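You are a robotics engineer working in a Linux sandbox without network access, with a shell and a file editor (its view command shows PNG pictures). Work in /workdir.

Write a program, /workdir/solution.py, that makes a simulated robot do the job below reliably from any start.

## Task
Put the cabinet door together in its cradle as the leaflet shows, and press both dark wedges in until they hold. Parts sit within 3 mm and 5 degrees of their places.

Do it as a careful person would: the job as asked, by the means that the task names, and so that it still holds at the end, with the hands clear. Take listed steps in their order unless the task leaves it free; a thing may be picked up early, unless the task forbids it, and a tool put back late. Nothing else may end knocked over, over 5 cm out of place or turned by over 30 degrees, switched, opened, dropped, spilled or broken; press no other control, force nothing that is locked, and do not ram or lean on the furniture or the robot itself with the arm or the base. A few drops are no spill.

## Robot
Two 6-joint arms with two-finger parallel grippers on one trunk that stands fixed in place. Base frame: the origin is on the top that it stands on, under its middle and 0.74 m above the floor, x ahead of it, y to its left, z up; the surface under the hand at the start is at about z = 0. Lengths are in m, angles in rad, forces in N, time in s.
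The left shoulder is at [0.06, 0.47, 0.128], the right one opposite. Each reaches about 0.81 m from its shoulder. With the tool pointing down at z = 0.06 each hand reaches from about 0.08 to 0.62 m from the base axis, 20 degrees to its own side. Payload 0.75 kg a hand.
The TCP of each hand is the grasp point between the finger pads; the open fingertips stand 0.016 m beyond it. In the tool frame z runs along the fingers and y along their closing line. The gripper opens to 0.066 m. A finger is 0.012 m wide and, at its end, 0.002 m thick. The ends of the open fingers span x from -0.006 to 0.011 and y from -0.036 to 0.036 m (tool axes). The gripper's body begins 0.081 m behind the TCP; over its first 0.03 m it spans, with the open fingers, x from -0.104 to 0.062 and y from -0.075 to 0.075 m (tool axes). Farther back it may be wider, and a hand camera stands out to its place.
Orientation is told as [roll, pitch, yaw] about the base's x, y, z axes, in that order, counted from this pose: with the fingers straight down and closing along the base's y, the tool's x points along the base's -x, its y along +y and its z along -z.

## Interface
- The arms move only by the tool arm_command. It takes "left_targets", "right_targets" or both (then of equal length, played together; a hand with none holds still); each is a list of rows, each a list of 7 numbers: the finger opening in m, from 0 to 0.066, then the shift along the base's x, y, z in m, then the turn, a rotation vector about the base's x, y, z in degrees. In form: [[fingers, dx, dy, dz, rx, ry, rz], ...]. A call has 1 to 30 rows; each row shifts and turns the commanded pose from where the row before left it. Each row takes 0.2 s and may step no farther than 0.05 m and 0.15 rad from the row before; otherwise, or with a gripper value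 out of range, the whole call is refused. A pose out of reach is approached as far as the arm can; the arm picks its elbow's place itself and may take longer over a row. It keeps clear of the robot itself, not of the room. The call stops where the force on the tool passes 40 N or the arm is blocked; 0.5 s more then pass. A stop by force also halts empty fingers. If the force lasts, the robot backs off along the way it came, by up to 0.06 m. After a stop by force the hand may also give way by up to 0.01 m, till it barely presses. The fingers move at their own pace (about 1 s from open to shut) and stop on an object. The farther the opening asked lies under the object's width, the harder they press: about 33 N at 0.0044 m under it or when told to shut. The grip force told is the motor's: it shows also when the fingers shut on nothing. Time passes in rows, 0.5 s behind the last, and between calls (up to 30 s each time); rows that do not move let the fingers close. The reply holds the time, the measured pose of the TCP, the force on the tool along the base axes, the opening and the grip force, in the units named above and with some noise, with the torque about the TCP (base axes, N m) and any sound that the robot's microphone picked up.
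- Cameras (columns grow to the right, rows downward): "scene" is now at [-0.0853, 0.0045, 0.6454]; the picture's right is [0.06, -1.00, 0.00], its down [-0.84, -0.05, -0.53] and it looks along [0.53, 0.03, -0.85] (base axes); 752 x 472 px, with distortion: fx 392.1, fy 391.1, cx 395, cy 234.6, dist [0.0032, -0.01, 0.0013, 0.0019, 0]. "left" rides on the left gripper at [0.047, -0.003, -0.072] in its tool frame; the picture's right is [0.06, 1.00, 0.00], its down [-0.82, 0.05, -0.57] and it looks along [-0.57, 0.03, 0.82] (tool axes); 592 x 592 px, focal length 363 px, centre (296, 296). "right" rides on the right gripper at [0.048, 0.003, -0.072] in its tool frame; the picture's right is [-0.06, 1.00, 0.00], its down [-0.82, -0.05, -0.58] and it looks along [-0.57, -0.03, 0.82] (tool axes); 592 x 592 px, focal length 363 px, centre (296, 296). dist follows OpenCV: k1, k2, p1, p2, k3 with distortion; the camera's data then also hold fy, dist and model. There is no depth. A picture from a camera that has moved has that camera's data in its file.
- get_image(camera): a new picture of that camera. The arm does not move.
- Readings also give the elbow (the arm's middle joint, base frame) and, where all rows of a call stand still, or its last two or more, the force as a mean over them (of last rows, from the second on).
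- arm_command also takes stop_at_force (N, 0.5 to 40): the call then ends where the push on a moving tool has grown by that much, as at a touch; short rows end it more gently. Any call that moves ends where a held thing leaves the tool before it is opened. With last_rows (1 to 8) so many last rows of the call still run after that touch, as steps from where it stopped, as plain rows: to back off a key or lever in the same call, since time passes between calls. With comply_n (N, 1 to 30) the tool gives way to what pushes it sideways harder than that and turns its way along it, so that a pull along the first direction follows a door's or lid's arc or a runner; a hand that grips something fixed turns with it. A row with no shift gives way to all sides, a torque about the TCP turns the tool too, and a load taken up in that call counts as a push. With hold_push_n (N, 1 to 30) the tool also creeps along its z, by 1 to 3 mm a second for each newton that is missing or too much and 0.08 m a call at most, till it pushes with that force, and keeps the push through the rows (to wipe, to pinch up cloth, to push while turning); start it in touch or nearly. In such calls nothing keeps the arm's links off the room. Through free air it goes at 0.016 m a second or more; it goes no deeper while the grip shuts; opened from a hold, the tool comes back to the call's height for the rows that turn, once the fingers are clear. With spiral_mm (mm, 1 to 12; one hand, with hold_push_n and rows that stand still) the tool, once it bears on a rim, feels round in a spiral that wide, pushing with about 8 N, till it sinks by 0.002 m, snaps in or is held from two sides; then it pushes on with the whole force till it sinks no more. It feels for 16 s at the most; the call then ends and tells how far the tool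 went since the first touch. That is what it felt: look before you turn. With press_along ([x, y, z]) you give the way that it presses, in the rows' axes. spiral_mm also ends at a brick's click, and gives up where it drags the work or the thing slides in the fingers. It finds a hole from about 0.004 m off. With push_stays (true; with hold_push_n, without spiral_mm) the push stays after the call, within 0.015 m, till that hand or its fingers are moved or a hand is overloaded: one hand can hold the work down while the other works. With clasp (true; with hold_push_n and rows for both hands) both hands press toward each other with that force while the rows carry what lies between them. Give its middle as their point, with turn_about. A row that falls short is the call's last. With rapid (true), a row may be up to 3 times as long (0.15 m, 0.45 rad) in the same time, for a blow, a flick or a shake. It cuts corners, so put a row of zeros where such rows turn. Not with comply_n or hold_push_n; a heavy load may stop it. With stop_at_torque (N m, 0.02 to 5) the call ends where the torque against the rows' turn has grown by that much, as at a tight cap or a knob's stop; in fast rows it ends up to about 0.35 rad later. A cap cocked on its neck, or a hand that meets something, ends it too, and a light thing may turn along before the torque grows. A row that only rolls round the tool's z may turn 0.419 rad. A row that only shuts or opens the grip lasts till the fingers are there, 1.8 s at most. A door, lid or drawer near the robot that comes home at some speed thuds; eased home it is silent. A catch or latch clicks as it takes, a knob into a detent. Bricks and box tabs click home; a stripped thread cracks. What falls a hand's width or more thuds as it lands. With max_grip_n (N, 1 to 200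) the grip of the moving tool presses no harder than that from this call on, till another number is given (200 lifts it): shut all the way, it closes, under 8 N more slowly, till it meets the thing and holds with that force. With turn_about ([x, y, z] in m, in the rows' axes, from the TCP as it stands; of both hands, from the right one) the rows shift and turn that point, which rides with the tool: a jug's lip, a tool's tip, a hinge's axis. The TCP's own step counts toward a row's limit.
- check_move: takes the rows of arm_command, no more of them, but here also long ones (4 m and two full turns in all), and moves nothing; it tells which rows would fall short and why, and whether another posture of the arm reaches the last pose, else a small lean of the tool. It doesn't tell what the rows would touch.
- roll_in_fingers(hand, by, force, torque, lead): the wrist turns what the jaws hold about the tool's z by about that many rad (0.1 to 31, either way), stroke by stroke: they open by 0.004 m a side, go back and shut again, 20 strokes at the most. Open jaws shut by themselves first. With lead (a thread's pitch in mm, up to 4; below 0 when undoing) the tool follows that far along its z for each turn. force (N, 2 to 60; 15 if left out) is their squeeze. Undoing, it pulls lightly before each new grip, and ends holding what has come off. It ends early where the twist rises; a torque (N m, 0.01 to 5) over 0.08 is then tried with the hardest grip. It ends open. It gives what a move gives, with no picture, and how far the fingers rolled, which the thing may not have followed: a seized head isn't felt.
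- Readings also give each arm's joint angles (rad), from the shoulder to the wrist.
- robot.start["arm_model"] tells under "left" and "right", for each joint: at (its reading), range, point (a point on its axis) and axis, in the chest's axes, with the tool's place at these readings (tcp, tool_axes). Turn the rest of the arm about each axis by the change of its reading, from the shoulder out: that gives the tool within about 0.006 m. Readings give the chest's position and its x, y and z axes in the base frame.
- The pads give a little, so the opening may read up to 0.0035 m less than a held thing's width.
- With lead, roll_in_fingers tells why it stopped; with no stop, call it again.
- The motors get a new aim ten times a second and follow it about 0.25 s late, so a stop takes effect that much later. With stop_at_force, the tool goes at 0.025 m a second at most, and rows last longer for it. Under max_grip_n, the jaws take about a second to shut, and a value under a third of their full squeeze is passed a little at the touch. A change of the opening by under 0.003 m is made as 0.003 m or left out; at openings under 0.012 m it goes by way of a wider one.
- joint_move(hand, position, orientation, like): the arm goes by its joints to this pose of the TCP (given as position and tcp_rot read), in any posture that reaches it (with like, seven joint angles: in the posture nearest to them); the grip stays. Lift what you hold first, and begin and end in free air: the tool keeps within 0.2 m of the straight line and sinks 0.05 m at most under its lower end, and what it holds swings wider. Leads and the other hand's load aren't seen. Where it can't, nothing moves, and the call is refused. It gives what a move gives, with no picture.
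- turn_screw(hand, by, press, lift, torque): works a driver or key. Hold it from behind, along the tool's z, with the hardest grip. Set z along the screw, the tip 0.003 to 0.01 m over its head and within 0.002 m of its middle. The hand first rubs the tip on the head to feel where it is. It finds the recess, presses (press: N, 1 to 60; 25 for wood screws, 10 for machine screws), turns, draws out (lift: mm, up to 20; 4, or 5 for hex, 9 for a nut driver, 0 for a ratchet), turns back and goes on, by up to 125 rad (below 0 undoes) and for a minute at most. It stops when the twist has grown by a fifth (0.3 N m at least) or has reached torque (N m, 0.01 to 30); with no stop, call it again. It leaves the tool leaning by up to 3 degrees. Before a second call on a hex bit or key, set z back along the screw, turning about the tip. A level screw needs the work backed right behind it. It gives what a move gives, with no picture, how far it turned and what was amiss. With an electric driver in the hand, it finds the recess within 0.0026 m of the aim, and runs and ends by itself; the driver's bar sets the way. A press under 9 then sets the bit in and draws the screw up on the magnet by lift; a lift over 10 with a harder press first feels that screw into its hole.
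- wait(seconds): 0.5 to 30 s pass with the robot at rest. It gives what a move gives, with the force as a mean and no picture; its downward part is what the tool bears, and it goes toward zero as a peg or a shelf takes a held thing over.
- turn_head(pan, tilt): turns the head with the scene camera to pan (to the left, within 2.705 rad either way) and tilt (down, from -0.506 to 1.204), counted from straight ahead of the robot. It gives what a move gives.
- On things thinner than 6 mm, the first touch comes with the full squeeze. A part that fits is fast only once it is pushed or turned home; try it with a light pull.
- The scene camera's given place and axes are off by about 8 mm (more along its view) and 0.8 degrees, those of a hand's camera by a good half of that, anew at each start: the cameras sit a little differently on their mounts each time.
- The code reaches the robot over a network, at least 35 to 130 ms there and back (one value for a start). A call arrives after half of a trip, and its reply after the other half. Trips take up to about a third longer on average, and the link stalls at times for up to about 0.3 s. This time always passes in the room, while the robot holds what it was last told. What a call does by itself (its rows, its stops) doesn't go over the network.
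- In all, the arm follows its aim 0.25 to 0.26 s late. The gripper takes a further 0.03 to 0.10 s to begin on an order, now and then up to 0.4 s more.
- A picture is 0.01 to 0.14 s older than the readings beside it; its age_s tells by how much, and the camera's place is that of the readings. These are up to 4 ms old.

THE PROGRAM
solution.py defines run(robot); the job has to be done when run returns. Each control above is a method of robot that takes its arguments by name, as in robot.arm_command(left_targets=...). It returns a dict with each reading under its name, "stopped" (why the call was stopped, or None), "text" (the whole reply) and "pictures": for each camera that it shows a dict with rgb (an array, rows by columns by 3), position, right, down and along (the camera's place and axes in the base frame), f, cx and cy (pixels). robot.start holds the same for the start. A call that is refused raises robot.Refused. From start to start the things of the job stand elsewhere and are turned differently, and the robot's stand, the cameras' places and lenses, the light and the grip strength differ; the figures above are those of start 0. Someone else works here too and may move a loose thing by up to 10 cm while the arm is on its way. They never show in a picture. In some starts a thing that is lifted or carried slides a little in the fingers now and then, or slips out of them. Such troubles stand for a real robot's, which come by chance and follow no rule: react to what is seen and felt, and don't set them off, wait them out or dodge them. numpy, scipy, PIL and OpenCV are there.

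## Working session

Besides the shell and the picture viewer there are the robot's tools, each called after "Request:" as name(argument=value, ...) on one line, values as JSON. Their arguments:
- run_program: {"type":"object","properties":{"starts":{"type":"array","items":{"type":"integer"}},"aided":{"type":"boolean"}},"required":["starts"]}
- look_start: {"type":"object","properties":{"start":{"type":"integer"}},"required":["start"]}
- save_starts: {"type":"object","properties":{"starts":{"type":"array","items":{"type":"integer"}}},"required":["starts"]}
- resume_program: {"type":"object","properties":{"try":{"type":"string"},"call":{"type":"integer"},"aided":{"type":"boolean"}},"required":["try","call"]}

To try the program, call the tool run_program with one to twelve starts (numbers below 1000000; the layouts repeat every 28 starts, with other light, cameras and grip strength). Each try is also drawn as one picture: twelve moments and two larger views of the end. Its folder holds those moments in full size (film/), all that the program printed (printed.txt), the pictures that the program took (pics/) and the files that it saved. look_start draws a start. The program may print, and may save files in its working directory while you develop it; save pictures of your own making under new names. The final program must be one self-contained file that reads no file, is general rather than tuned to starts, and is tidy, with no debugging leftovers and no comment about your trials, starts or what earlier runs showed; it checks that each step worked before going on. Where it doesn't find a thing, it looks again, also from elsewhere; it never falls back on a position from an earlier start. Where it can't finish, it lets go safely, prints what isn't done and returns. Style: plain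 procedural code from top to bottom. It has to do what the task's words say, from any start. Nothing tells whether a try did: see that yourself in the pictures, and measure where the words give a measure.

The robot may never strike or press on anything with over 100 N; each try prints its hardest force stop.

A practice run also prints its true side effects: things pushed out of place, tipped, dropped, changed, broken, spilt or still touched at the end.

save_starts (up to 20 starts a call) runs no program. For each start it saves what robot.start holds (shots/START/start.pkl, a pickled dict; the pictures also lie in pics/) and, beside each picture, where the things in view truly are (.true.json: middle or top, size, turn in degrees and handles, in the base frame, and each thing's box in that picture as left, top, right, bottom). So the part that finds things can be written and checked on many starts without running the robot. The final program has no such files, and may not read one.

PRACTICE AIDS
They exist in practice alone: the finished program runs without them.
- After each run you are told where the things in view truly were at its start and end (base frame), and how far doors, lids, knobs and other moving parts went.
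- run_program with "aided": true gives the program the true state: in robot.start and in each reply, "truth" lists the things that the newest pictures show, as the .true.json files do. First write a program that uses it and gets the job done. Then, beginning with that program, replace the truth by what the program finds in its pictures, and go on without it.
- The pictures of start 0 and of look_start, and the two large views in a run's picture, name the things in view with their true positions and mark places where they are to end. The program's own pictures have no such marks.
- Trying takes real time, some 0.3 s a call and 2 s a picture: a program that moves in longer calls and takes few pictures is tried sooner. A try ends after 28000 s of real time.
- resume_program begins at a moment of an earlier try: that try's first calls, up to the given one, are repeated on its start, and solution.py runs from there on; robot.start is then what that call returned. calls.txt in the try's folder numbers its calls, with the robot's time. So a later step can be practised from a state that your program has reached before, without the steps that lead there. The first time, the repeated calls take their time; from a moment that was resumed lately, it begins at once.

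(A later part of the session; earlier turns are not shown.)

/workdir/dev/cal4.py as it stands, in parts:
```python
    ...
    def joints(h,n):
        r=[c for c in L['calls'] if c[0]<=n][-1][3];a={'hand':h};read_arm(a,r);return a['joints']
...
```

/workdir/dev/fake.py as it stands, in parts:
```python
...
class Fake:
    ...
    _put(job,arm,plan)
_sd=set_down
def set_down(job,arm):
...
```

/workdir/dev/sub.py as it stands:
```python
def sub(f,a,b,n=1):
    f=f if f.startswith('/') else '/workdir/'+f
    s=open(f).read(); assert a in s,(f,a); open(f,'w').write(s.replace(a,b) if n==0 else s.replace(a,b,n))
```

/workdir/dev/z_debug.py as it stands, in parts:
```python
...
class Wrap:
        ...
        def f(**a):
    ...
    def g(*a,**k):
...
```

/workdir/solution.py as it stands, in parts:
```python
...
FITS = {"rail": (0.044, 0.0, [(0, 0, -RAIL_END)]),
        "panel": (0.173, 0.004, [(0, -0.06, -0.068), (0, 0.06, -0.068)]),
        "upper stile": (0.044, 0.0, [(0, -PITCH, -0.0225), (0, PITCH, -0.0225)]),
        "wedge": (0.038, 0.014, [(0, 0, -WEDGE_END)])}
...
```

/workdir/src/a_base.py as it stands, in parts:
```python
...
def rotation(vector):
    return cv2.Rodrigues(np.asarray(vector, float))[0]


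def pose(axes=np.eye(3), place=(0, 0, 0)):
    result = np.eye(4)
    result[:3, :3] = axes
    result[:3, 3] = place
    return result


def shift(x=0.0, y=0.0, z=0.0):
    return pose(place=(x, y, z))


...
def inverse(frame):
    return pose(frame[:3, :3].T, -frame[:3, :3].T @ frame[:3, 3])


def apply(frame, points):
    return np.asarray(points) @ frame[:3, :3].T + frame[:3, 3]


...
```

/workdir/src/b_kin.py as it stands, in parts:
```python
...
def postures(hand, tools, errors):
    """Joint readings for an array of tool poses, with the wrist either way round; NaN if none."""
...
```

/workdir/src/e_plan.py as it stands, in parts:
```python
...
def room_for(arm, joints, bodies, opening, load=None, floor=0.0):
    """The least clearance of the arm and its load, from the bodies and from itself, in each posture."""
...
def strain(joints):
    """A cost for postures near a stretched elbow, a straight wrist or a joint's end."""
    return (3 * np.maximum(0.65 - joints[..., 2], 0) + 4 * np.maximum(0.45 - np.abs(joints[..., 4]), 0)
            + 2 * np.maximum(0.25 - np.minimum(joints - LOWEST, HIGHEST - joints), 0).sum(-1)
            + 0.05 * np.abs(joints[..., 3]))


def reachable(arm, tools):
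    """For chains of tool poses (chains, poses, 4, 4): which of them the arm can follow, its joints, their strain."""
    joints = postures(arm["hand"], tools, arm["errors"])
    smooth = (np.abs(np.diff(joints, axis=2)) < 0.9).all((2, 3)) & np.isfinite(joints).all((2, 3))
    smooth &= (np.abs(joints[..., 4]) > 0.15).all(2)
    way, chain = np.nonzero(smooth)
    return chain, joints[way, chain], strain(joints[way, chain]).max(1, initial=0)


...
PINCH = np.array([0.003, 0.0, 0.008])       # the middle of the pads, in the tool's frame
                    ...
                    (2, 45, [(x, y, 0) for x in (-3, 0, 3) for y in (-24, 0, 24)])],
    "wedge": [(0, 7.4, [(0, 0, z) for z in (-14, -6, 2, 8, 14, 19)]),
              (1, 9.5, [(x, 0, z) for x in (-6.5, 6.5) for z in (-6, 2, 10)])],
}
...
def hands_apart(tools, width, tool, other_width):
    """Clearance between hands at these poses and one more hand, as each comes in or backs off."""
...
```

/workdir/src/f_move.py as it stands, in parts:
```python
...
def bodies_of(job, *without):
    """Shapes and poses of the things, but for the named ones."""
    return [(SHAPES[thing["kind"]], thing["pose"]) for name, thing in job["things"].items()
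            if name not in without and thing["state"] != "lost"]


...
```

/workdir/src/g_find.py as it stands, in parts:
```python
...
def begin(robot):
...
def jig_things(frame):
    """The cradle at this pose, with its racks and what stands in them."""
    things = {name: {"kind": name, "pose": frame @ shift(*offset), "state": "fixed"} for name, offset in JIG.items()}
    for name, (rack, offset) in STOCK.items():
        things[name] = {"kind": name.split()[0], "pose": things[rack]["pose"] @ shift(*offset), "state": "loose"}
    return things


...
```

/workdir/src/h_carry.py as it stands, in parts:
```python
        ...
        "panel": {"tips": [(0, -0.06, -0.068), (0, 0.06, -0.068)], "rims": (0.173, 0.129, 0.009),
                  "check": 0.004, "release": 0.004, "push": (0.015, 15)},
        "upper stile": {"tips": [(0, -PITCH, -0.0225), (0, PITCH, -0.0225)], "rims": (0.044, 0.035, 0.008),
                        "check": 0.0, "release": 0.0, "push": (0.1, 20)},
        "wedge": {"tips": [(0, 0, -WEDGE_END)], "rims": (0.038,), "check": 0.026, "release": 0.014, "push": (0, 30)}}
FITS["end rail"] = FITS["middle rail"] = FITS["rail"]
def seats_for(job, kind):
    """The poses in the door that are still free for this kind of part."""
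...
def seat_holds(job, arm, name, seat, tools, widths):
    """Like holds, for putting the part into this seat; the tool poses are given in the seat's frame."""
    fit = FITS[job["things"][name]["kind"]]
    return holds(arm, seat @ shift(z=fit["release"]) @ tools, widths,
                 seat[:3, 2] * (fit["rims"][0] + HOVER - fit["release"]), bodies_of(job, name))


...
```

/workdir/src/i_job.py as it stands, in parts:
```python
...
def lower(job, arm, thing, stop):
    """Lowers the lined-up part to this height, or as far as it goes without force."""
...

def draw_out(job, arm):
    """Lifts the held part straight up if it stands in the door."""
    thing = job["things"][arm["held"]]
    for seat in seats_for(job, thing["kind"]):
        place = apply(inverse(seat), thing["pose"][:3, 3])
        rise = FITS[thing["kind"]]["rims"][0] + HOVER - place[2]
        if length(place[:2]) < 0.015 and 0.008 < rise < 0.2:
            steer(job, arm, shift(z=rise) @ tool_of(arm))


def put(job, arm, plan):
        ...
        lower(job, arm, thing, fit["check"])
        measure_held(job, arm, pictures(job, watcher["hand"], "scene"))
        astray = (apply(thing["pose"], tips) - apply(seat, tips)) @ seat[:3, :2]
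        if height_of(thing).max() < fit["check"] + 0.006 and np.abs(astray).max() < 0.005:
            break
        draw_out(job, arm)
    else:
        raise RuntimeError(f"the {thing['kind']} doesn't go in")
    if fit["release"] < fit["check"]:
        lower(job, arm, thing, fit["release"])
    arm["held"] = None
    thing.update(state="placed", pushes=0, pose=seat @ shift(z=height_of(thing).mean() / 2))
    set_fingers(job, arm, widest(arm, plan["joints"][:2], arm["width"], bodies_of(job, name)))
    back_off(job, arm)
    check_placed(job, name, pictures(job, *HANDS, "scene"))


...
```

```bash
cd /workdir; python - <<'E'
import sys;sys.path.insert(0,'dev')
from sub import sub
sub('src/i_job.py','"nii,i"','"nii,i->"')
sub('src/e_plan.py','3 * np.maximum(0.65 - joints[..., 2], 0)','4 * np.maximum(0.75 - joints[..., 2], 0)')
sub('src/e_plan.py','smooth &= (np.abs(joints[..., 4]) > 0.15).all(2)','smooth &= ((np.abs(joints[..., 4]) > 0.15) & (joints[..., 2] > 0.5)).all(2)')
E
cat > dev/fk.sh <<'E'
#!/bin/bash
# fk.sh "a b c" "d e f"
cd /workdir; export OMP_NUM_THREADS=1 OPENBLAS_NUM_THREADS=1
(timeout 570 python dev/fake.py $1 > v/f1.txt 2>&1 &  timeout 570 python dev/fake.py $2 > v/f2.txt 2>&1; wait); cat v/f1.txt v/f2.txt | sed -E 's/\| cpu ([0-9]+).*/|\1/; s/ 14 pen-?0.00//; s/ -?0\.[0-9][0-9] ([0-9.]+)\]/ \1]/g' | cut -c1-330 | tail -n 45
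E
chmod +x dev/fk.sh; dev/fk.sh "27 0 3 4 10 12 17 19 20 22 23 24 26" "1 2 5 7 9 11 14 15 16 18 21 25 8"
```

```text
Trying again: the rail lies where the fingers can't take it.
27 [0.315 0.03 ] L(0.1) R> [end 0.0] L(0.5) R> [end 0.0] FAIL the rail lies where the fingers can't take it |17
0 [0.315 0.03 ] L(0.1) [end 0.1] L(0.5) [mid 0.1] L(1.8) R> [end 0.1] R(1.4) [pan 1.1] R(1.7) L> [pan 0.0] L(0.0) [upp 0.0] R(0.4) [wed 0.0] R(3.7) L> [wed 0.5] |23
3 [ 0.265 -0.02 ] 14 pen-0.24 L(0.9) R> [mid 0.0] R(0.6) [end 0.1] L(0.5) R> [end 0.3] R(0.5) [pan 0.0] R(1.7) L> [pan 0.0] R(0.0) [upp 0.0] R(0.4) [wed 0.0] R(0.9) [wed 0.0] |28
   route [ 0.6   0.65  1.03  0.48  2.1  -2.43] 11.7 cradle self 11.7 ['fit_parts', 'check_loose', 'park']
   route [ 0.  -0.6  1.6  0.   1.9  0. ] 32.0 cradle self 32.0 ['fit_parts', 'check_loose', 'park']
Trying again: no free way for the right arm.
4 [ 0.315 -0.02 ] R(0.3) [end 0.5] L(0.5) R> [end 0.0] L(0.5) [mid 0.1] R(0.5) [pan 0.0] R(2.1) L> [pan 0.5] R(0.0) [upp 0.0] R(0.4) [wed 0.0] R(0.5) [wed 0.0] |31
10 [0.215 0.03 ] 14 pen-0.13 R(0.0) {down upper stile [0.09 0.02]} L(0.1) [end 0.1] L(0.5) R> [mid 0.0] L(0.5) [end 0.1] R(0.6) [pan 0.2] R(1.7) L> [pan 0.0] R(0.0) [upp 0.0] R(0.4) [wed 0.0] L(2.5) [wed 0.1] |31
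12 [ 0.315 -0.02 ] 13 pen-0.25 R(0.0) {down upper stile [ 0.45 -0.22  0.02]} L(0.1) [end 0.1] R(0.5) L> [end 0.0] L(0.5) [mid 0.1] R(0.5) [pan 0.0] R(2.2) L> [pan 0.5] R(0.0) [upp 0.0] R(0.4) [wed 0.0] R(0.5) [wed 0.0] |30
   route [ 0.97  0.36  1.38 -0.3   1.85  2.53] 10.0 rail 3 self 22.2 ['fit_parts', 'check_loose', 'park']
   route [ 0.  -0.6  1.6  0.   1.9  0. ] 32.0 cradle self 32.0 ['fit_parts', 'check_loose', 'park']
Trying again: no free way for the right arm.
17 [ 0.315 -0.07 ] R(0.0) {down upper stile [ 0.45 -0.23  0.02]} R(0.4) [end 0.1] L(0.5) [mid 0.1] L(1.7) R> [end 0.0] R(0.5) [pan 0.0] R(4.8) L> R> L> R> L> FAIL no hold was found with which the panel can be put in |29
19 [ 0.315 -0.02 ] 13 pen-0.01 L(0.0) {down upper stile [0.53 0.02]} L(0.4) [mid 0.1] L(0.5) [end 0.1] R(0.5) L> R> [end 0.0] R(0.5) [pan 0.0] R(2.1) L> [pan 0.5] L(0.0) [upp 0.0] R(0.4) [wed 0.0] R(0.5) [wed 0.0] |26
20 [0.265 0.03 ] L(0.0) {down upper stile [0.53 0.02]} L(0.5) [end 0.1] L(0.4) [mid 0.1] L(1.7) R> [end 0.0] R(0.5) [pan 0.0] R(1.7) L> [pan 0.0] L(0.0) [upp 0.0] R(0.4) [wed 0.0] R(3.7) L> [wed 0.5] |23
Trying again: no hold was found with which the panel can be put in.
22 [ 0.315 -0.071] L(0.0) [end 0.0] L(0.4) R> [end 0.0] L(0.5) [mid 0.1] R(0.5) [pan 0.2] R(4.8) L> R> L> R> L> R> L> R> L> R> FAIL no hold was found with which the panel can be put in |18
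23 [0.215 0.03 ] 14 pen-0.01 L(0.2) [end 0.1] L(0.9) R> [end 0.0] L(0.9) [mid 0.2] R(0.6) [pan 0.2] R(1.7) L> [pan 0.0] L(0.0) [upp 0.0] R(0.4) [wed 0.0] L(2.5) [wed 0.1] |23
24 [ 0.265 -0.07 ] 13 pen-0.00 L(0.1) [end 0.4] L(0.5) R> [end 0.0] R(0.5) [mid 0.1] R(0.4) [pan 0.1] R(3.6) L> [pan 1.9] R(0.0) [upp 0.0] R(0.4) [wed 0.0] R(0.6) [wed 0.1] |34
26 [0.315 0.03 ] 14 pen-0.01 L(0.3) [end 0.1] L(0.5) [mid 0.1] R(1.1) [end 0.0] R(1.4) [pan 1.1] R(1.7) L> [pan 0.0] L(0.0) [upp 0.0] R(0.4) [wed 0.0] R(3.7) L> [wed 0.5] |28
1 [0.315 0.03 ] L(0.5) R> [end 0.0] L(0.5) [mid 0.1] L(0.5) R> L> [end 0.0] R(1.4) [pan 1.1] R(1.7) L> [pan 0.0] R(0.1) [upp 0.0] R(0.4) [wed 0.0] R(3.7) L> [wed 0.5] |23
2 [0.315 0.03 ] L(0.5) [end 0.1] L(0.5) [mid 0.1] L(1.8) R> [end 0.0] R(1.4) [pan 1.1] R(1.7) L> [pan 0.0] L(0.0) [upp 0.0] R(0.4) [wed 0.0] R(3.7) L> [wed 0.5] |21
5 [0.315 0.03 ] L(2.0) [end 0.1] L(0.5) [mid 0.1] L(1.8) R> [end 0.0] R(1.4) [pan 1.1] R(1.7) L> [pan 0.0] R(0.0) [upp 0.0] R(0.4) [wed 0.0] R(3.7) L> [wed 0.5] |23
7 [ 0.215 -0.02 ] L(0.6) [end 0.1] L(0.9) [mid 0.1] L(1.8) R> [end 0.0] R(0.5) [pan 0.0] R(1.8) L> [pan 0.1] L(0.9) [upp 0.0] R(0.4) [wed 0.0] R(1.2) [wed 0.7] |20
9 [0.315 0.03 ] 14 pen-3.23 L(0.1) [mid 0.1] L(0.6) [end 0.1] L(1.8) R> [end 0.0] R(1.4) [pan 1.1] R(1.7) L> [pan 0.0] L(0.0) [upp 0.0] R(0.4) [wed 0.0] R(3.7) L> [wed 0.5] |24
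11 [0.315 0.03 ] L(0.5) R> [end 0.0] L(0.5) [mid 0.1] L(0.5) [end 0.1] NOVIEW R(1.4) [pan 1.1] R(1.7) L> [pan 0.0] L(0.0) [upp 0.0] R(0.4) [wed 0.0] R(3.7) L> [wed 0.5] |23
Trying again: no hold was found with which the panel can be put in.
14 [ 0.315 -0.07 ] L(0.5) [end 0.1] L(0.5) [mid 0.1] R(0.8) L> R> [end 0.1] NOVIEW R(0.5) [pan 0.2] R(4.8) L> R> L> R> L> R> L> R> L> R> FAIL no hold was found with which the panel can be put in |20
15 [0.315 0.03 ] L(0.2) [end 0.1] L(0.5) R> [end 0.0] R(1.2) [mid 0.1] R(1.4) [pan 1.1] R(1.7) L> [pan 0.0] L(0.0) [upp 0.0] R(0.4) [wed 0.0] R(3.8) L> [wed 0.5] |26
16 [0.315 0.03 ] L(0.5) [end 0.1] L(0.5) [mid 0.1] L(1.7) R> [end 0.0] R(1.4) [pan 1.1] R(1.7) L> [pan 0.0] L(0.0) [upp 0.0] R(0.4) [wed 0.0] R(3.7) L> [wed 0.5] |19
18 [0.315 0.03 ] 13 pen-0.00 L(0.1) [end 0.1] L(0.5) R> [end 0.0] L(0.5) [mid 0.1] R(1.3) [pan 1.1] R(1.7) L> [pan 0.0] L(0.0) [upp 0.0] R(0.4) [wed 0.0] R(3.7) L> [wed 0.5] |21
21 [0.315 0.03 ] L(0.7) [end 0.1] L(0.5) [mid 0.1] R(0.5) [end 0.1] R(1.4) [pan 1.1] R(1.7) L> [pan 0.0] L(0.0) [upp 0.0] R(0.4) [wed 0.0] R(3.7) L> [wed 0.5] |22
25 [0.315 0.03 ] L(0.5) R> [end 0.0] L(0.5) [mid 0.1] L(0.5) [end 0.1] NOVIEW R(1.4) [pan 1.1] R(1.7) L> [pan 0.0] L(0.0) [upp 0.0] R(0.4) [wed 0.0] R(3.7) L> [wed 0.5] |25
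8 [0.215 0.03 ] L(0.5) [end 0.1] L(0.9) [mid 0.1] L(1.7) R> [end 0.0] R(0.6) [pan 0.2] R(1.7) L> [pan 0.0] R(0.0) [upp 0.0] R(0.4) [wed 0.0] L(2.5) [wed 0.1] |22
```

```bash
cd /workdir; cat > dev/t1.py <<'E'
exec(open('/workdir/dev/fake.py').read().split("if __name__")[0])
R=Fake(1);job=begin(R)
def mk(pinches,axis,step):
    T=[];closing,first=np.eye(3)[axis],np.eye(3)[(axis+1)%3];D=[]
    for p in np.array(pinches)/1000:
        for a in np.radians(np.arange(0,360,step)):
            al=rotation(closing*a)@first
            for line in (closing,-closing):
                ax=np.array([np.cross(line,al),line,al]).T;T.append(pose(ax,p-ax@PINCH))
    return np.array(T)
for cx,cy in ((.315,-.07),(.315,-.02),(.315,.03),(.265,-.07)):
    job['jig']=shift(cx,cy);job['things']=jig_things(job['jig'])
    for i,s in enumerate(seats_for(job,'rail')): job['things'][f'rail {i}']=dict(kind='rail',pose=s,seat=s,state='placed')
    for seat in seats_for(job,'panel'):
      for h,arm in job['arms'].items():
        o=[]
        for rel in (.004,.015,.025,.04):
            FITS['panel']['release']=rel
            for zs in ((0,14,28),(34,)):
                T=mk([(0,y,z) for y in (-26,-13,0,13,26) for z in zs],0,5);T=T[T[:,2,2]<-.3]
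                i,j,c=seat_holds(job,arm,'panel 1',seat,T,np.full(len(T),.016))
                o.append('%.1f(%d,%d,%.2f)'%(c.min(),apply(T[i[c.argmin()]],PINCH)[1]*1000,np.degrees(np.arcsin(T[i[c.argmin()]][1,2])),j[c.argmin(),-1,2]) if len(c) else '-')
            o.append('|')
        if any(len(x)>1 for x in o): print(cx,cy,'%.3f'%seat[1,3],h[0],*o)
E
export OMP_NUM_THREADS=1; python dev/t1.py
```

```text
0.315 -0.07 0.005 l 0.6(25,-65,1.60) 0.6(25,-65,1.58) | 0.4(25,-24,0.78) 0.1(25,-24,0.73) | 0.0(25,-24,0.78) 0.0(13,-30,0.82) | 0.0(12,-24,0.79) 0.0(13,-30,0.76) |
0.315 -0.07 0.005 r - - | 0.6(-26,30,0.83) 0.2(-26,30,0.78) | 0.0(-12,30,0.79) 0.0(-26,30,0.78) | 0.0(-26,25,0.76) 0.0(-26,30,0.78) |
0.315 -0.07 -0.145 l - - | - - | 0.7(26,-59,0.86) 0.4(26,-59,0.83) | 0.1(26,-59,0.86) 0.0(26,-59,0.83) |
0.315 -0.07 -0.145 r 0.0(-13,4,1.05) 0.0(-13,9,1.02) | 0.0(-13,4,1.05) 0.0(-13,9,0.99) | 0.0(0,4,1.07) 0.0(-13,9,0.99) | 0.0(26,4,0.95) 0.0(-13,9,0.99) |
0.315 -0.02 0.055 l 0.2(0,-19,0.77) 0.1(0,-19,0.72) | 0.0(26,-14,0.79) 0.0(13,-19,0.81) | 0.0(13,-10,0.76) 0.0(13,-19,0.81) | 0.0(13,-10,0.76) 0.0(13,-19,0.76) |
0.315 -0.02 0.055 r - - | - 1.4(-26,35,0.57) | 0.6(-26,39,0.83) 0.1(-26,39,0.79) | 0.0(-26,39,0.83) 0.0(-26,39,0.79) |
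0.315 -0.02 -0.095 l - - | - - | 0.7(26,-59,1.15) 0.4(26,-55,1.01) | 0.0(26,-50,0.90) 0.0(12,-50,0.76) |
0.315 -0.02 -0.095 r 0.0(0,14,0.87) 0.0(0,14,0.83) | 0.0(0,9,0.84) 0.0(0,14,0.83) | 0.0(0,9,0.84) 0.0(0,14,0.78) | 0.0(-26,4,0.96) 0.0(0,14,0.78) |
0.315 0.03 0.105 l 0.0(-26,-10,0.79) 0.0(0,-14,0.88) | 0.0(-26,-10,0.79) 0.0(-12,-14,0.81) | 0.0(13,-5,0.94) 0.0(-13,-14,0.76) | 0.0(13,-5,0.94) 0.0(-13,-14,0.76) |
0.315 0.03 0.105 r - - | - - | 0.7(-25,59,1.10) 0.4(-26,54,0.95) | 0.0(-26,49,0.83) 0.0(-26,49,0.79) |
0.315 0.03 -0.045 l - - | - 0.8(26,-35,0.67) | 0.3(26,-35,0.72) 0.1(26,-40,0.86) | 0.0(26,-40,0.90) 0.0(26,-40,0.86) |
0.315 0.03 -0.045 r 0.4(0,20,0.70) 0.3(13,25,0.74) | 0.0(-12,20,0.79) 0.0(-26,20,0.83) | 0.0(0,20,0.81) 0.0(-26,20,0.78) | 0.0(-26,9,0.78) 0.0(-26,20,0.78) |
0.265 -0.07 0.005 l 0.6(25,-65,1.73) 0.5(-13,-30,0.86) | 0.1(13,-19,0.74) 0.0(26,-19,0.79) | 0.0(26,-19,0.83) 0.0(26,-19,0.79) | 0.0(13,-14,0.78) 0.0(26,-19,0.79) |
0.265 -0.07 0.005 r - 0.5(13,30,0.79) | 0.2(-26,20,0.76) 0.0(-13,25,0.80) | 0.0(-26,20,0.76) 0.0(-13,25,0.80) | 0.0(-12,20,0.77) 0.0(-13,25,0.80) |
0.265 -0.07 -0.145 l - - | - - | 0.7(26,-59,1.04) 0.4(26,-55,0.87) | 0.0(26,-55,0.91) 0.0(26,-55,0.87) |
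0.265 -0.07 -0.145 r 0.0(-13,4,1.20) 0.0(26,9,0.99) | 0.0(-12,0,1.20) 0.0(26,9,0.99) | 0.0(-12,0,1.20) 0.0(26,9,0.99) | 0.0(-13,0,1.18) 0.0(26,9,0.99) |
```

```bash
cd /workdir; python - <<'E'
import sys;sys.path.insert(0,'dev')
from sub import sub
sub('src/e_plan.py','[(0, 7.4, [(0, 0, z) for z in (-14, -6, 2, 8, 14, 19)]),','[(0, 7.4, [(0, y, z) for y in (-4, 0, 4) for z in (-14, -6, 0, 3, 8, 14, 19)]),')
sub('src/e_plan.py','[(x, 0, z) for x in (-6.5, 6.5) for z in (-6, 2, 10)])]','[(x, 0, z) for x in (-6.5, 0, 6.5) for z in (-12, 2, 14)])]')
sub('src/h_carry.py','"check": 0.004, "release": 0.004,','"check": 0.02, "release": 0.02,')
sub('src/h_carry.py','"check": 0.026, "release": 0.014,','"check": 0.026, "release": 0.018,')
sub('src/i_job.py','''    if fit["release"] < fit["check"]:
        lower(job, arm, thing, fit["release"])
''','''    lower(job, arm, thing, lowest_free(job, arm, name))
''')
sub('src/i_job.py','''def draw_out(''','''def lowest_free(job, arm, name):
    """How low the held part can be taken before the hand comes too near the door."""
    thing = job["things"][name]
    heights = np.arange(FITS[thing["kind"]]["release"], 0.003, -0.002)
    tools = np.reshape([thing["seat"] @ shift(z=height) @ inverse(arm["grip"]) for height in heights], (-1, 4, 4))
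    joints = postures(arm["hand"], tools, arm["errors"])[int(arm["joints"][4] < 0)]
    free = [np.isfinite(at).all() and room_for(arm, at, bodies_of(job, name), arm["width"] + 0.01) > 0.003 for at in joints]
    return min(heights[np.cumprod(free) > 0], default=FITS[thing["kind"]]["release"])


def draw_out(''')
sub('src/i_job.py','''free = [np.isfinite(at).all() and room_for(arm, at, bodies_of(job, name), arm["width"] + 0.01) > 0.003 for at in joints]''','''free = [np.isfinite(at).all() and room_for(arm, at, bodies_of(job, name), arm["width"] + 0.01)[0] > 0.003
            for at in joints]''')
sub('dev/fake.py',"_sd=set_down","""_ho=hand_over
def hand_over(job,g,p):
    OUT.append('<%.0f'%(1000*hands_apart(p['grasp'][None],p['width'],inverse(g['grip']),g['width'])[0]));_ho(job,g,p)
_lf=lowest_free
def lowest_free(job,a,n):
    r=_lf(job,a,n)
    if r>0: OUT.append('v%.0f'%(r*1000))
    return r
_sd=set_down""")
E
dev/fk.sh "27 22 17 24 10 1 -v" "14 20 12 3 7 25" | grep -v "watch from\|put toolz\|grasp rail\|grasp upper"
```

```text
   grasp wedge 2 left clx ap[ 0.  -1.  -0.3] pin[ 0  0 19] toolz [ 0.   -0.97 -0.26] open 0.031
10 [0.215 0.03 ] 14 pen-0.13 R(0.0) {down upper stile [0.09 0.02]} L(0.1) [end 0.1] L(0.5) <12 R> [mid 0.0] L(0.5) [end 0.1] R(0.4) [pan 0.1] v6 R(1.7) <15 L> [pan 0.0] v4 L(0.0) [upp 0.0] R(0.3) [wed 0.0] v14 L(2.5) [wed 0.1] v10 |36
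   grasp panel 1 right clx ap[ 0.   0.3 -1. ] pin[  0 -10  14] toolz [ 0.    0.26 -0.97] open 0.040
   grasp panel 2 right clx ap[ 0.   0.5 -0.9] pin[ 0  0 14] toolz [ 0.    0.5  -0.87] open 0.040
   grasp panel 2 left clx ap[-0.  -0.3  1. ] pin[  0   0 -14] toolz [ 0.08 -0.78  0.62] open 0.032
   grasp wedge 1 right clx ap[ 0.  0. -1.] pin[ 0  0 14] toolz [ 0.  0. -1.] open 0.031
   grasp wedge 2 right clx ap[ 0. -0. -1.] pin[ 0  0 14] toolz [ 0. -0. -1.] open 0.031
   grasp wedge 2 left cly ap[1. 0. 0.] pin[ 0  0 14] toolz [ 0.96 -0.2   0.22] open 0.026
1 [0.315 0.03 ] L(0.5) <12 R> [end 0.0] L(0.5) [mid 0.1] L(0.5) <13 R> <14 L> [end 0.0] R(0.5) [pan 0.2] v12 R(1.7) <12 L> [pan 0.0] v6 R(0.0) [upp 0.0] R(0.3) [wed 0.0] v14 R(2.8) <2 L> [wed 0.2] v14 |30
14 [ 0.315 -0.07 ] L(0.5) [end 0.1] L(0.5) [mid 0.1] R(0.8) <15 L> <13 R> [end 0.1] NOVIEW R(0.2) [pan 0.1] v10 R(2.0) <15 L> [pan 0.3] v14 R(0.0) [upp 0.0] R(0.3) [wed 0.0] v14 R(0.5) [wed 0.0] v14 |26
20 [0.265 0.03 ] L(0.0) {down upper stile [0.53 0.02]} L(0.5) [end 0.1] L(0.4) [mid 0.1] L(1.7) <12 R> [end 0.0] R(0.3) [pan 0.0] v6 R(1.7) <16 L> [pan 0.0] v4 L(0.0) [upp 0.0] R(0.3) [wed 0.0] v14 R(2.2) [wed 1.2] v12 |30
12 [ 0.315 -0.02 ] 13 pen-0.25 R(0.0) {down upper stile [ 0.45 -0.22  0.02]} L(0.1) [end 0.1] R(0.5) <21 L> [end 0.0] L(0.5) [mid 0.1] R(0.3) [pan 0.0] v6 R(1.7) <14 L> [pan 0.0] v12 R(0.0) [upp 0.0] R(0.3) [wed 0.0] v14 R(0.4) [wed 0.0] v14 |34
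3 [ 0.265 -0.02 ] 14 pen-0.24 L(0.9) <20 R> [mid 0.0] R(0.6) [end 0.1] L(0.5) <14 R> [end 0.3] R(0.2) [pan 0.0] v6 R(1.7) <12 L> [pan 0.0] v6 R(0.0) [upp 0.0] R(0.3) [wed 0.0] v14 R(0.7) [wed 0.0] v14 |30
7 [ 0.215 -0.02 ] L(0.6) [end 0.1] L(0.9) [mid 0.1] L(1.8) <14 R> [end 0.0] R(0.3) [pan 0.0] v6 R(1.7) <15 L> [pan 0.1] v14 L(1.0) [upp 0.0] R(0.3) [wed 0.0] v14 R(1.1) [wed 0.7] v10 |26
25 [0.315 0.03 ] L(0.5) <12 R> [end 0.0] L(0.5) [mid 0.1] L(0.5) [end 0.1] NOVIEW R(0.5) [pan 0.2] v12 R(1.7) <13 L> [pan 0.0] v4 L(0.0) [upp 0.0] R(0.3) [wed 0.0] v14 R(2.8) <2 L> [wed 0.2] v14 |29
```

```bash
cd /workdir; ls; wc -l src/*.py; cat dev/build.sh dev/fk.sh dev/lg.sh; tail -30 v/f1.txt; tail -30 v/f2.txt
```

```text
dev
pics
runs
shots
solution.py
src
start0
v
    80 src/a_base.py
   107 src/b_kin.py
   156 src/c_shapes.py
   391 src/d_see.py
   185 src/e_plan.py
   358 src/f_move.py
   163 src/g_find.py
   302 src/h_carry.py
   306 src/i_job.py
  2048 total
#!/bin/bash
# build.sh            -> clean solution.py ; build.sh dbg [extra python line] -> with debug layer
cd /workdir
cat src/[a-z]_*.py > solution.py
if [ "$1" = dbg ]; then echo "" >> solution.py; echo "RESUME=None;STOP_AFTER=None;$2" >> solution.py; cat dev/z_debug.py >> solution.py; fi
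python -c "import ast;ast.parse(open('solution.py').read())" && wc -l solution.py
#!/bin/bash
# fk.sh "a b c" "d e f"
cd /workdir; export OMP_NUM_THREADS=1 OPENBLAS_NUM_THREADS=1
(timeout 570 python dev/fake.py $1 > v/f1.txt 2>&1 &  timeout 570 python dev/fake.py $2 > v/f2.txt 2>&1; wait); cat v/f1.txt v/f2.txt | sed -E 's/\| cpu ([0-9]+).*/|\1/; s/ 14 pen-?0.00//; s/ -?0\.[0-9][0-9] ([0-9.]+)\]/ \1]/g' | cut -c1-330 | tail -n 45
#!/bin/bash
# lg.sh RUN from to [all]
f=/workdir/runs/$1/log.txt
if [ -n "$4" ]; then awk -v a=$2 -v b=$3 '$1>=a && $1<=b' $f | cut -c1-210; else awk -v a=${2:-0} -v b=${3:-99999} '$1>=a && $1<=b' $f | grep -vE "^ *[0-9]+ +[0-9.]+ +(steer|snap|edge|settle|groove_c|close_on|deliver|check_placed|lower|REFUSED|-> [0-9.]+$)" | sed -E 's/^ *([0-9]+) +[0-9.]+ +/\1 /' | cut -c1-200; fi
   put toolz [ 0.    0.5  -0.87] [ 0.77  0.06  1.89  0.49  0.87 -1.05]
   watch from [0.1  0.1  0.19]
   grasp rail 2 left cly ap[0.9 0.  0.5] pin[-4  0  0] toolz [-0.46  0.2  -0.87] open 0.066
   put toolz [ 0.87 -0.   -0.5 ] [ 1.41  0.45  1.63 -1.17  1.19  1.96]
   watch from [ 0.14 -0.09  0.2 ]
   grasp rail 3 left cly ap[1.  0.  0.3] pin[-4  0  0] toolz [-0.08 -0.24 -0.97] open 0.066
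   grasp rail 3 right cly ap[1. 0. 0.] pin[ 0  0 32] toolz [-0.04  0.74  0.67] open 0.061
   grasp rail 3 left cly ap[-0.5  0.   0.9] pin[0 0 0] toolz [ 0.26 -0.92  0.29] open 0.061
   put toolz [-0.5  -0.   -0.87] [ 0.68  0.4   1.46  0.32  1.7  -2.48]
   watch from [-0.16 -0.1   0.16]
   grasp panel 1 right clx ap[ 0.   0.3 -1. ] pin[  0 -10  14] toolz [ 0.    0.26 -0.97] open 0.040
   put toolz [ 0.    0.26 -0.97] [0.95 0.29 1.44 0.16 1.2  2.48]
   watch from [-0.16  0.07  0.15]
   grasp panel 2 right clx ap[ 0.   0.5 -0.9] pin[ 0  0 14] toolz [ 0.    0.5  -0.87] open 0.040
   grasp panel 2 left clx ap[-0.  -0.3  1. ] pin[  0   0 -14] toolz [ 0.08 -0.78  0.62] open 0.032
   put toolz [ 0.   -0.26 -0.97] [0.88 0.16 1.63 0.18 1.16 2.39]
   watch from [-0.14 -0.12  0.14]
   grasp upper stile right clx ap[-0.  -0.5 -0.9] pin[0 0 0] toolz [-0.12  0.49 -0.87] open 0.044
   put toolz [ 0.    0.5  -0.87] [ 1.    0.4   1.16  0.3   1.14 -0.64]
   watch from [0.02 0.24 0.12]
   grasp wedge 1 right clx ap[ 0.  0. -1.] pin[ 0  0 14] toolz [ 0.  0. -1.] open 0.031
   put toolz [ 0.    0.06 -1.  ] [ 0.9   0.17  1.28  0.04  1.64 -0.67]
   watch from [0.06 0.1  0.09]
   watch from [0.03 0.1  0.15]
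   grasp wedge 2 right clx ap[ 0. -0. -1.] pin[ 0  0 14] toolz [ 0. -0. -1.] open 0.031
   grasp wedge 2 left cly ap[1. 0. 0.] pin[ 0  0 14] toolz [ 0.96 -0.2   0.22] open 0.026
   put toolz [ 1.  0. -0.] [ 1.4  -0.05  2.32 -1.68  1.44 -0.8 ]
   watch from [ 0.1  -0.13  0.06]
   watch from [ 0.05 -0.14  0.13]
1 [0.315 0.03 ] 14 pen-0.00 L(0.5) <12 R> [end -0.15 0.0] L(0.5) [mid 0.00 0.1] L(0.5) <13 R> <14 L> [end 0.15 0.0] R(0.5) [pan -0.07 0.2] v12 R(1.7) <12 L> [pan 0.07 0.0] v6 R(0.0) [upp 0.00 0.0] R(0.3) [wed -0.17 0.0] v14 R(2.8) <2 L> [wed 0.17 0.2] v14 | cpu 30 calls 525 pics 155 t 636
14 [ 0.315 -0.07 ] 14 pen-0.00 L(0.5) [end 0.15 0.1] L(0.5) [mid 0.00 0.1] R(0.8) <15 L> <13 R> [end -0.15 0.1] NOVIEW R(0.2) [pan -0.08 0.1] v10 R(2.0) <15 L> [pan 0.07 0.3] v14 R(0.0) [upp 0.00 0.0] R(0.3) [wed -0.17 0.0] v14 R(0.5) [wed 0.17 0.0] v14 | cpu 26 calls 467 pics 144 t 559
20 [0.265 0.03 ] 14 pen-0.00 L(0.0) {down upper stile [0.53 0.36 0.02]} L(0.5) [end 0.15 0.1] L(0.4) [mid 0.00 0.1] L(1.7) <12 R> [end -0.15 0.0] R(0.3) [pan -0.07 0.0] v6 R(1.7) <16 L> [pan 0.07 0.0] v4 L(0.0) [upp 0.00 0.0] R(0.3) [wed -0.17 0.0] v14 R(2.2) [wed 0.17 1.2] v12 | cpu 30 calls 475 pics 148 t 567
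12 [ 0.315 -0.02 ] 13 pen-0.25 R(0.0) {down upper stile [ 0.45 -0.22  0.02]} L(0.1) [end 0.15 0.1] R(0.5) <21 L> [end -0.15 0.0] L(0.5) [mid 0.00 0.1] R(0.3) [pan -0.07 0.0] v6 R(1.7) <14 L> [pan 0.07 0.0] v12 R(0.0) [upp 0.00 0.0] R(0.3) [wed -0.17 0.0] v14 R(0.4) [wed 0.17 0.0] v14 | cpu 34 calls 473 pics 148 t 556
3 [ 0.265 -0.02 ] 14 pen-0.24 L(0.9) <20 R> [mid 0.00 0.0] R(0.6) [end -0.15 0.1] L(0.5) <14 R> [end 0.15 0.3] R(0.2) [pan -0.07 0.0] v6 R(1.7) <12 L> [pan 0.07 0.0] v6 R(0.0) [upp 0.00 0.0] R(0.3) [wed -0.17 0.0] v14 R(0.7) [wed 0.17 0.0] v14 | cpu 30 calls 456 pics 145 t 531
7 [ 0.215 -0.02 ] 14 pen-0.00 L(0.6) [end 0.15 0.1] L(0.9) [mid 0.00 0.1] L(1.8) <14 R> [end -0.15 0.0] R(0.3) [pan -0.07 0.0] v6 R(1.7) <15 L> [pan 0.07 0.1] v14 L(1.0) [upp 0.00 0.0] R(0.3) [wed -0.17 0.0] v14 R(1.1) [wed 0.17 0.7] v10 | cpu 26 calls 452 pics 140 t 537
25 [0.315 0.03 ] 14 pen-0.00 L(0.5) <12 R> [end -0.15 0.0] L(0.5) [mid 0.00 0.1] L(0.5) [end 0.15 0.1] NOVIEW R(0.5) [pan -0.07 0.2] v12 R(1.7) <13 L> [pan 0.07 0.0] v4 L(0.0) [upp 0.00 0.0] R(0.3) [wed -0.17 0.0] v14 R(2.8) <2 L> [wed 0.17 0.2] v14 | cpu 29 calls 462 pics 144 t 547
```

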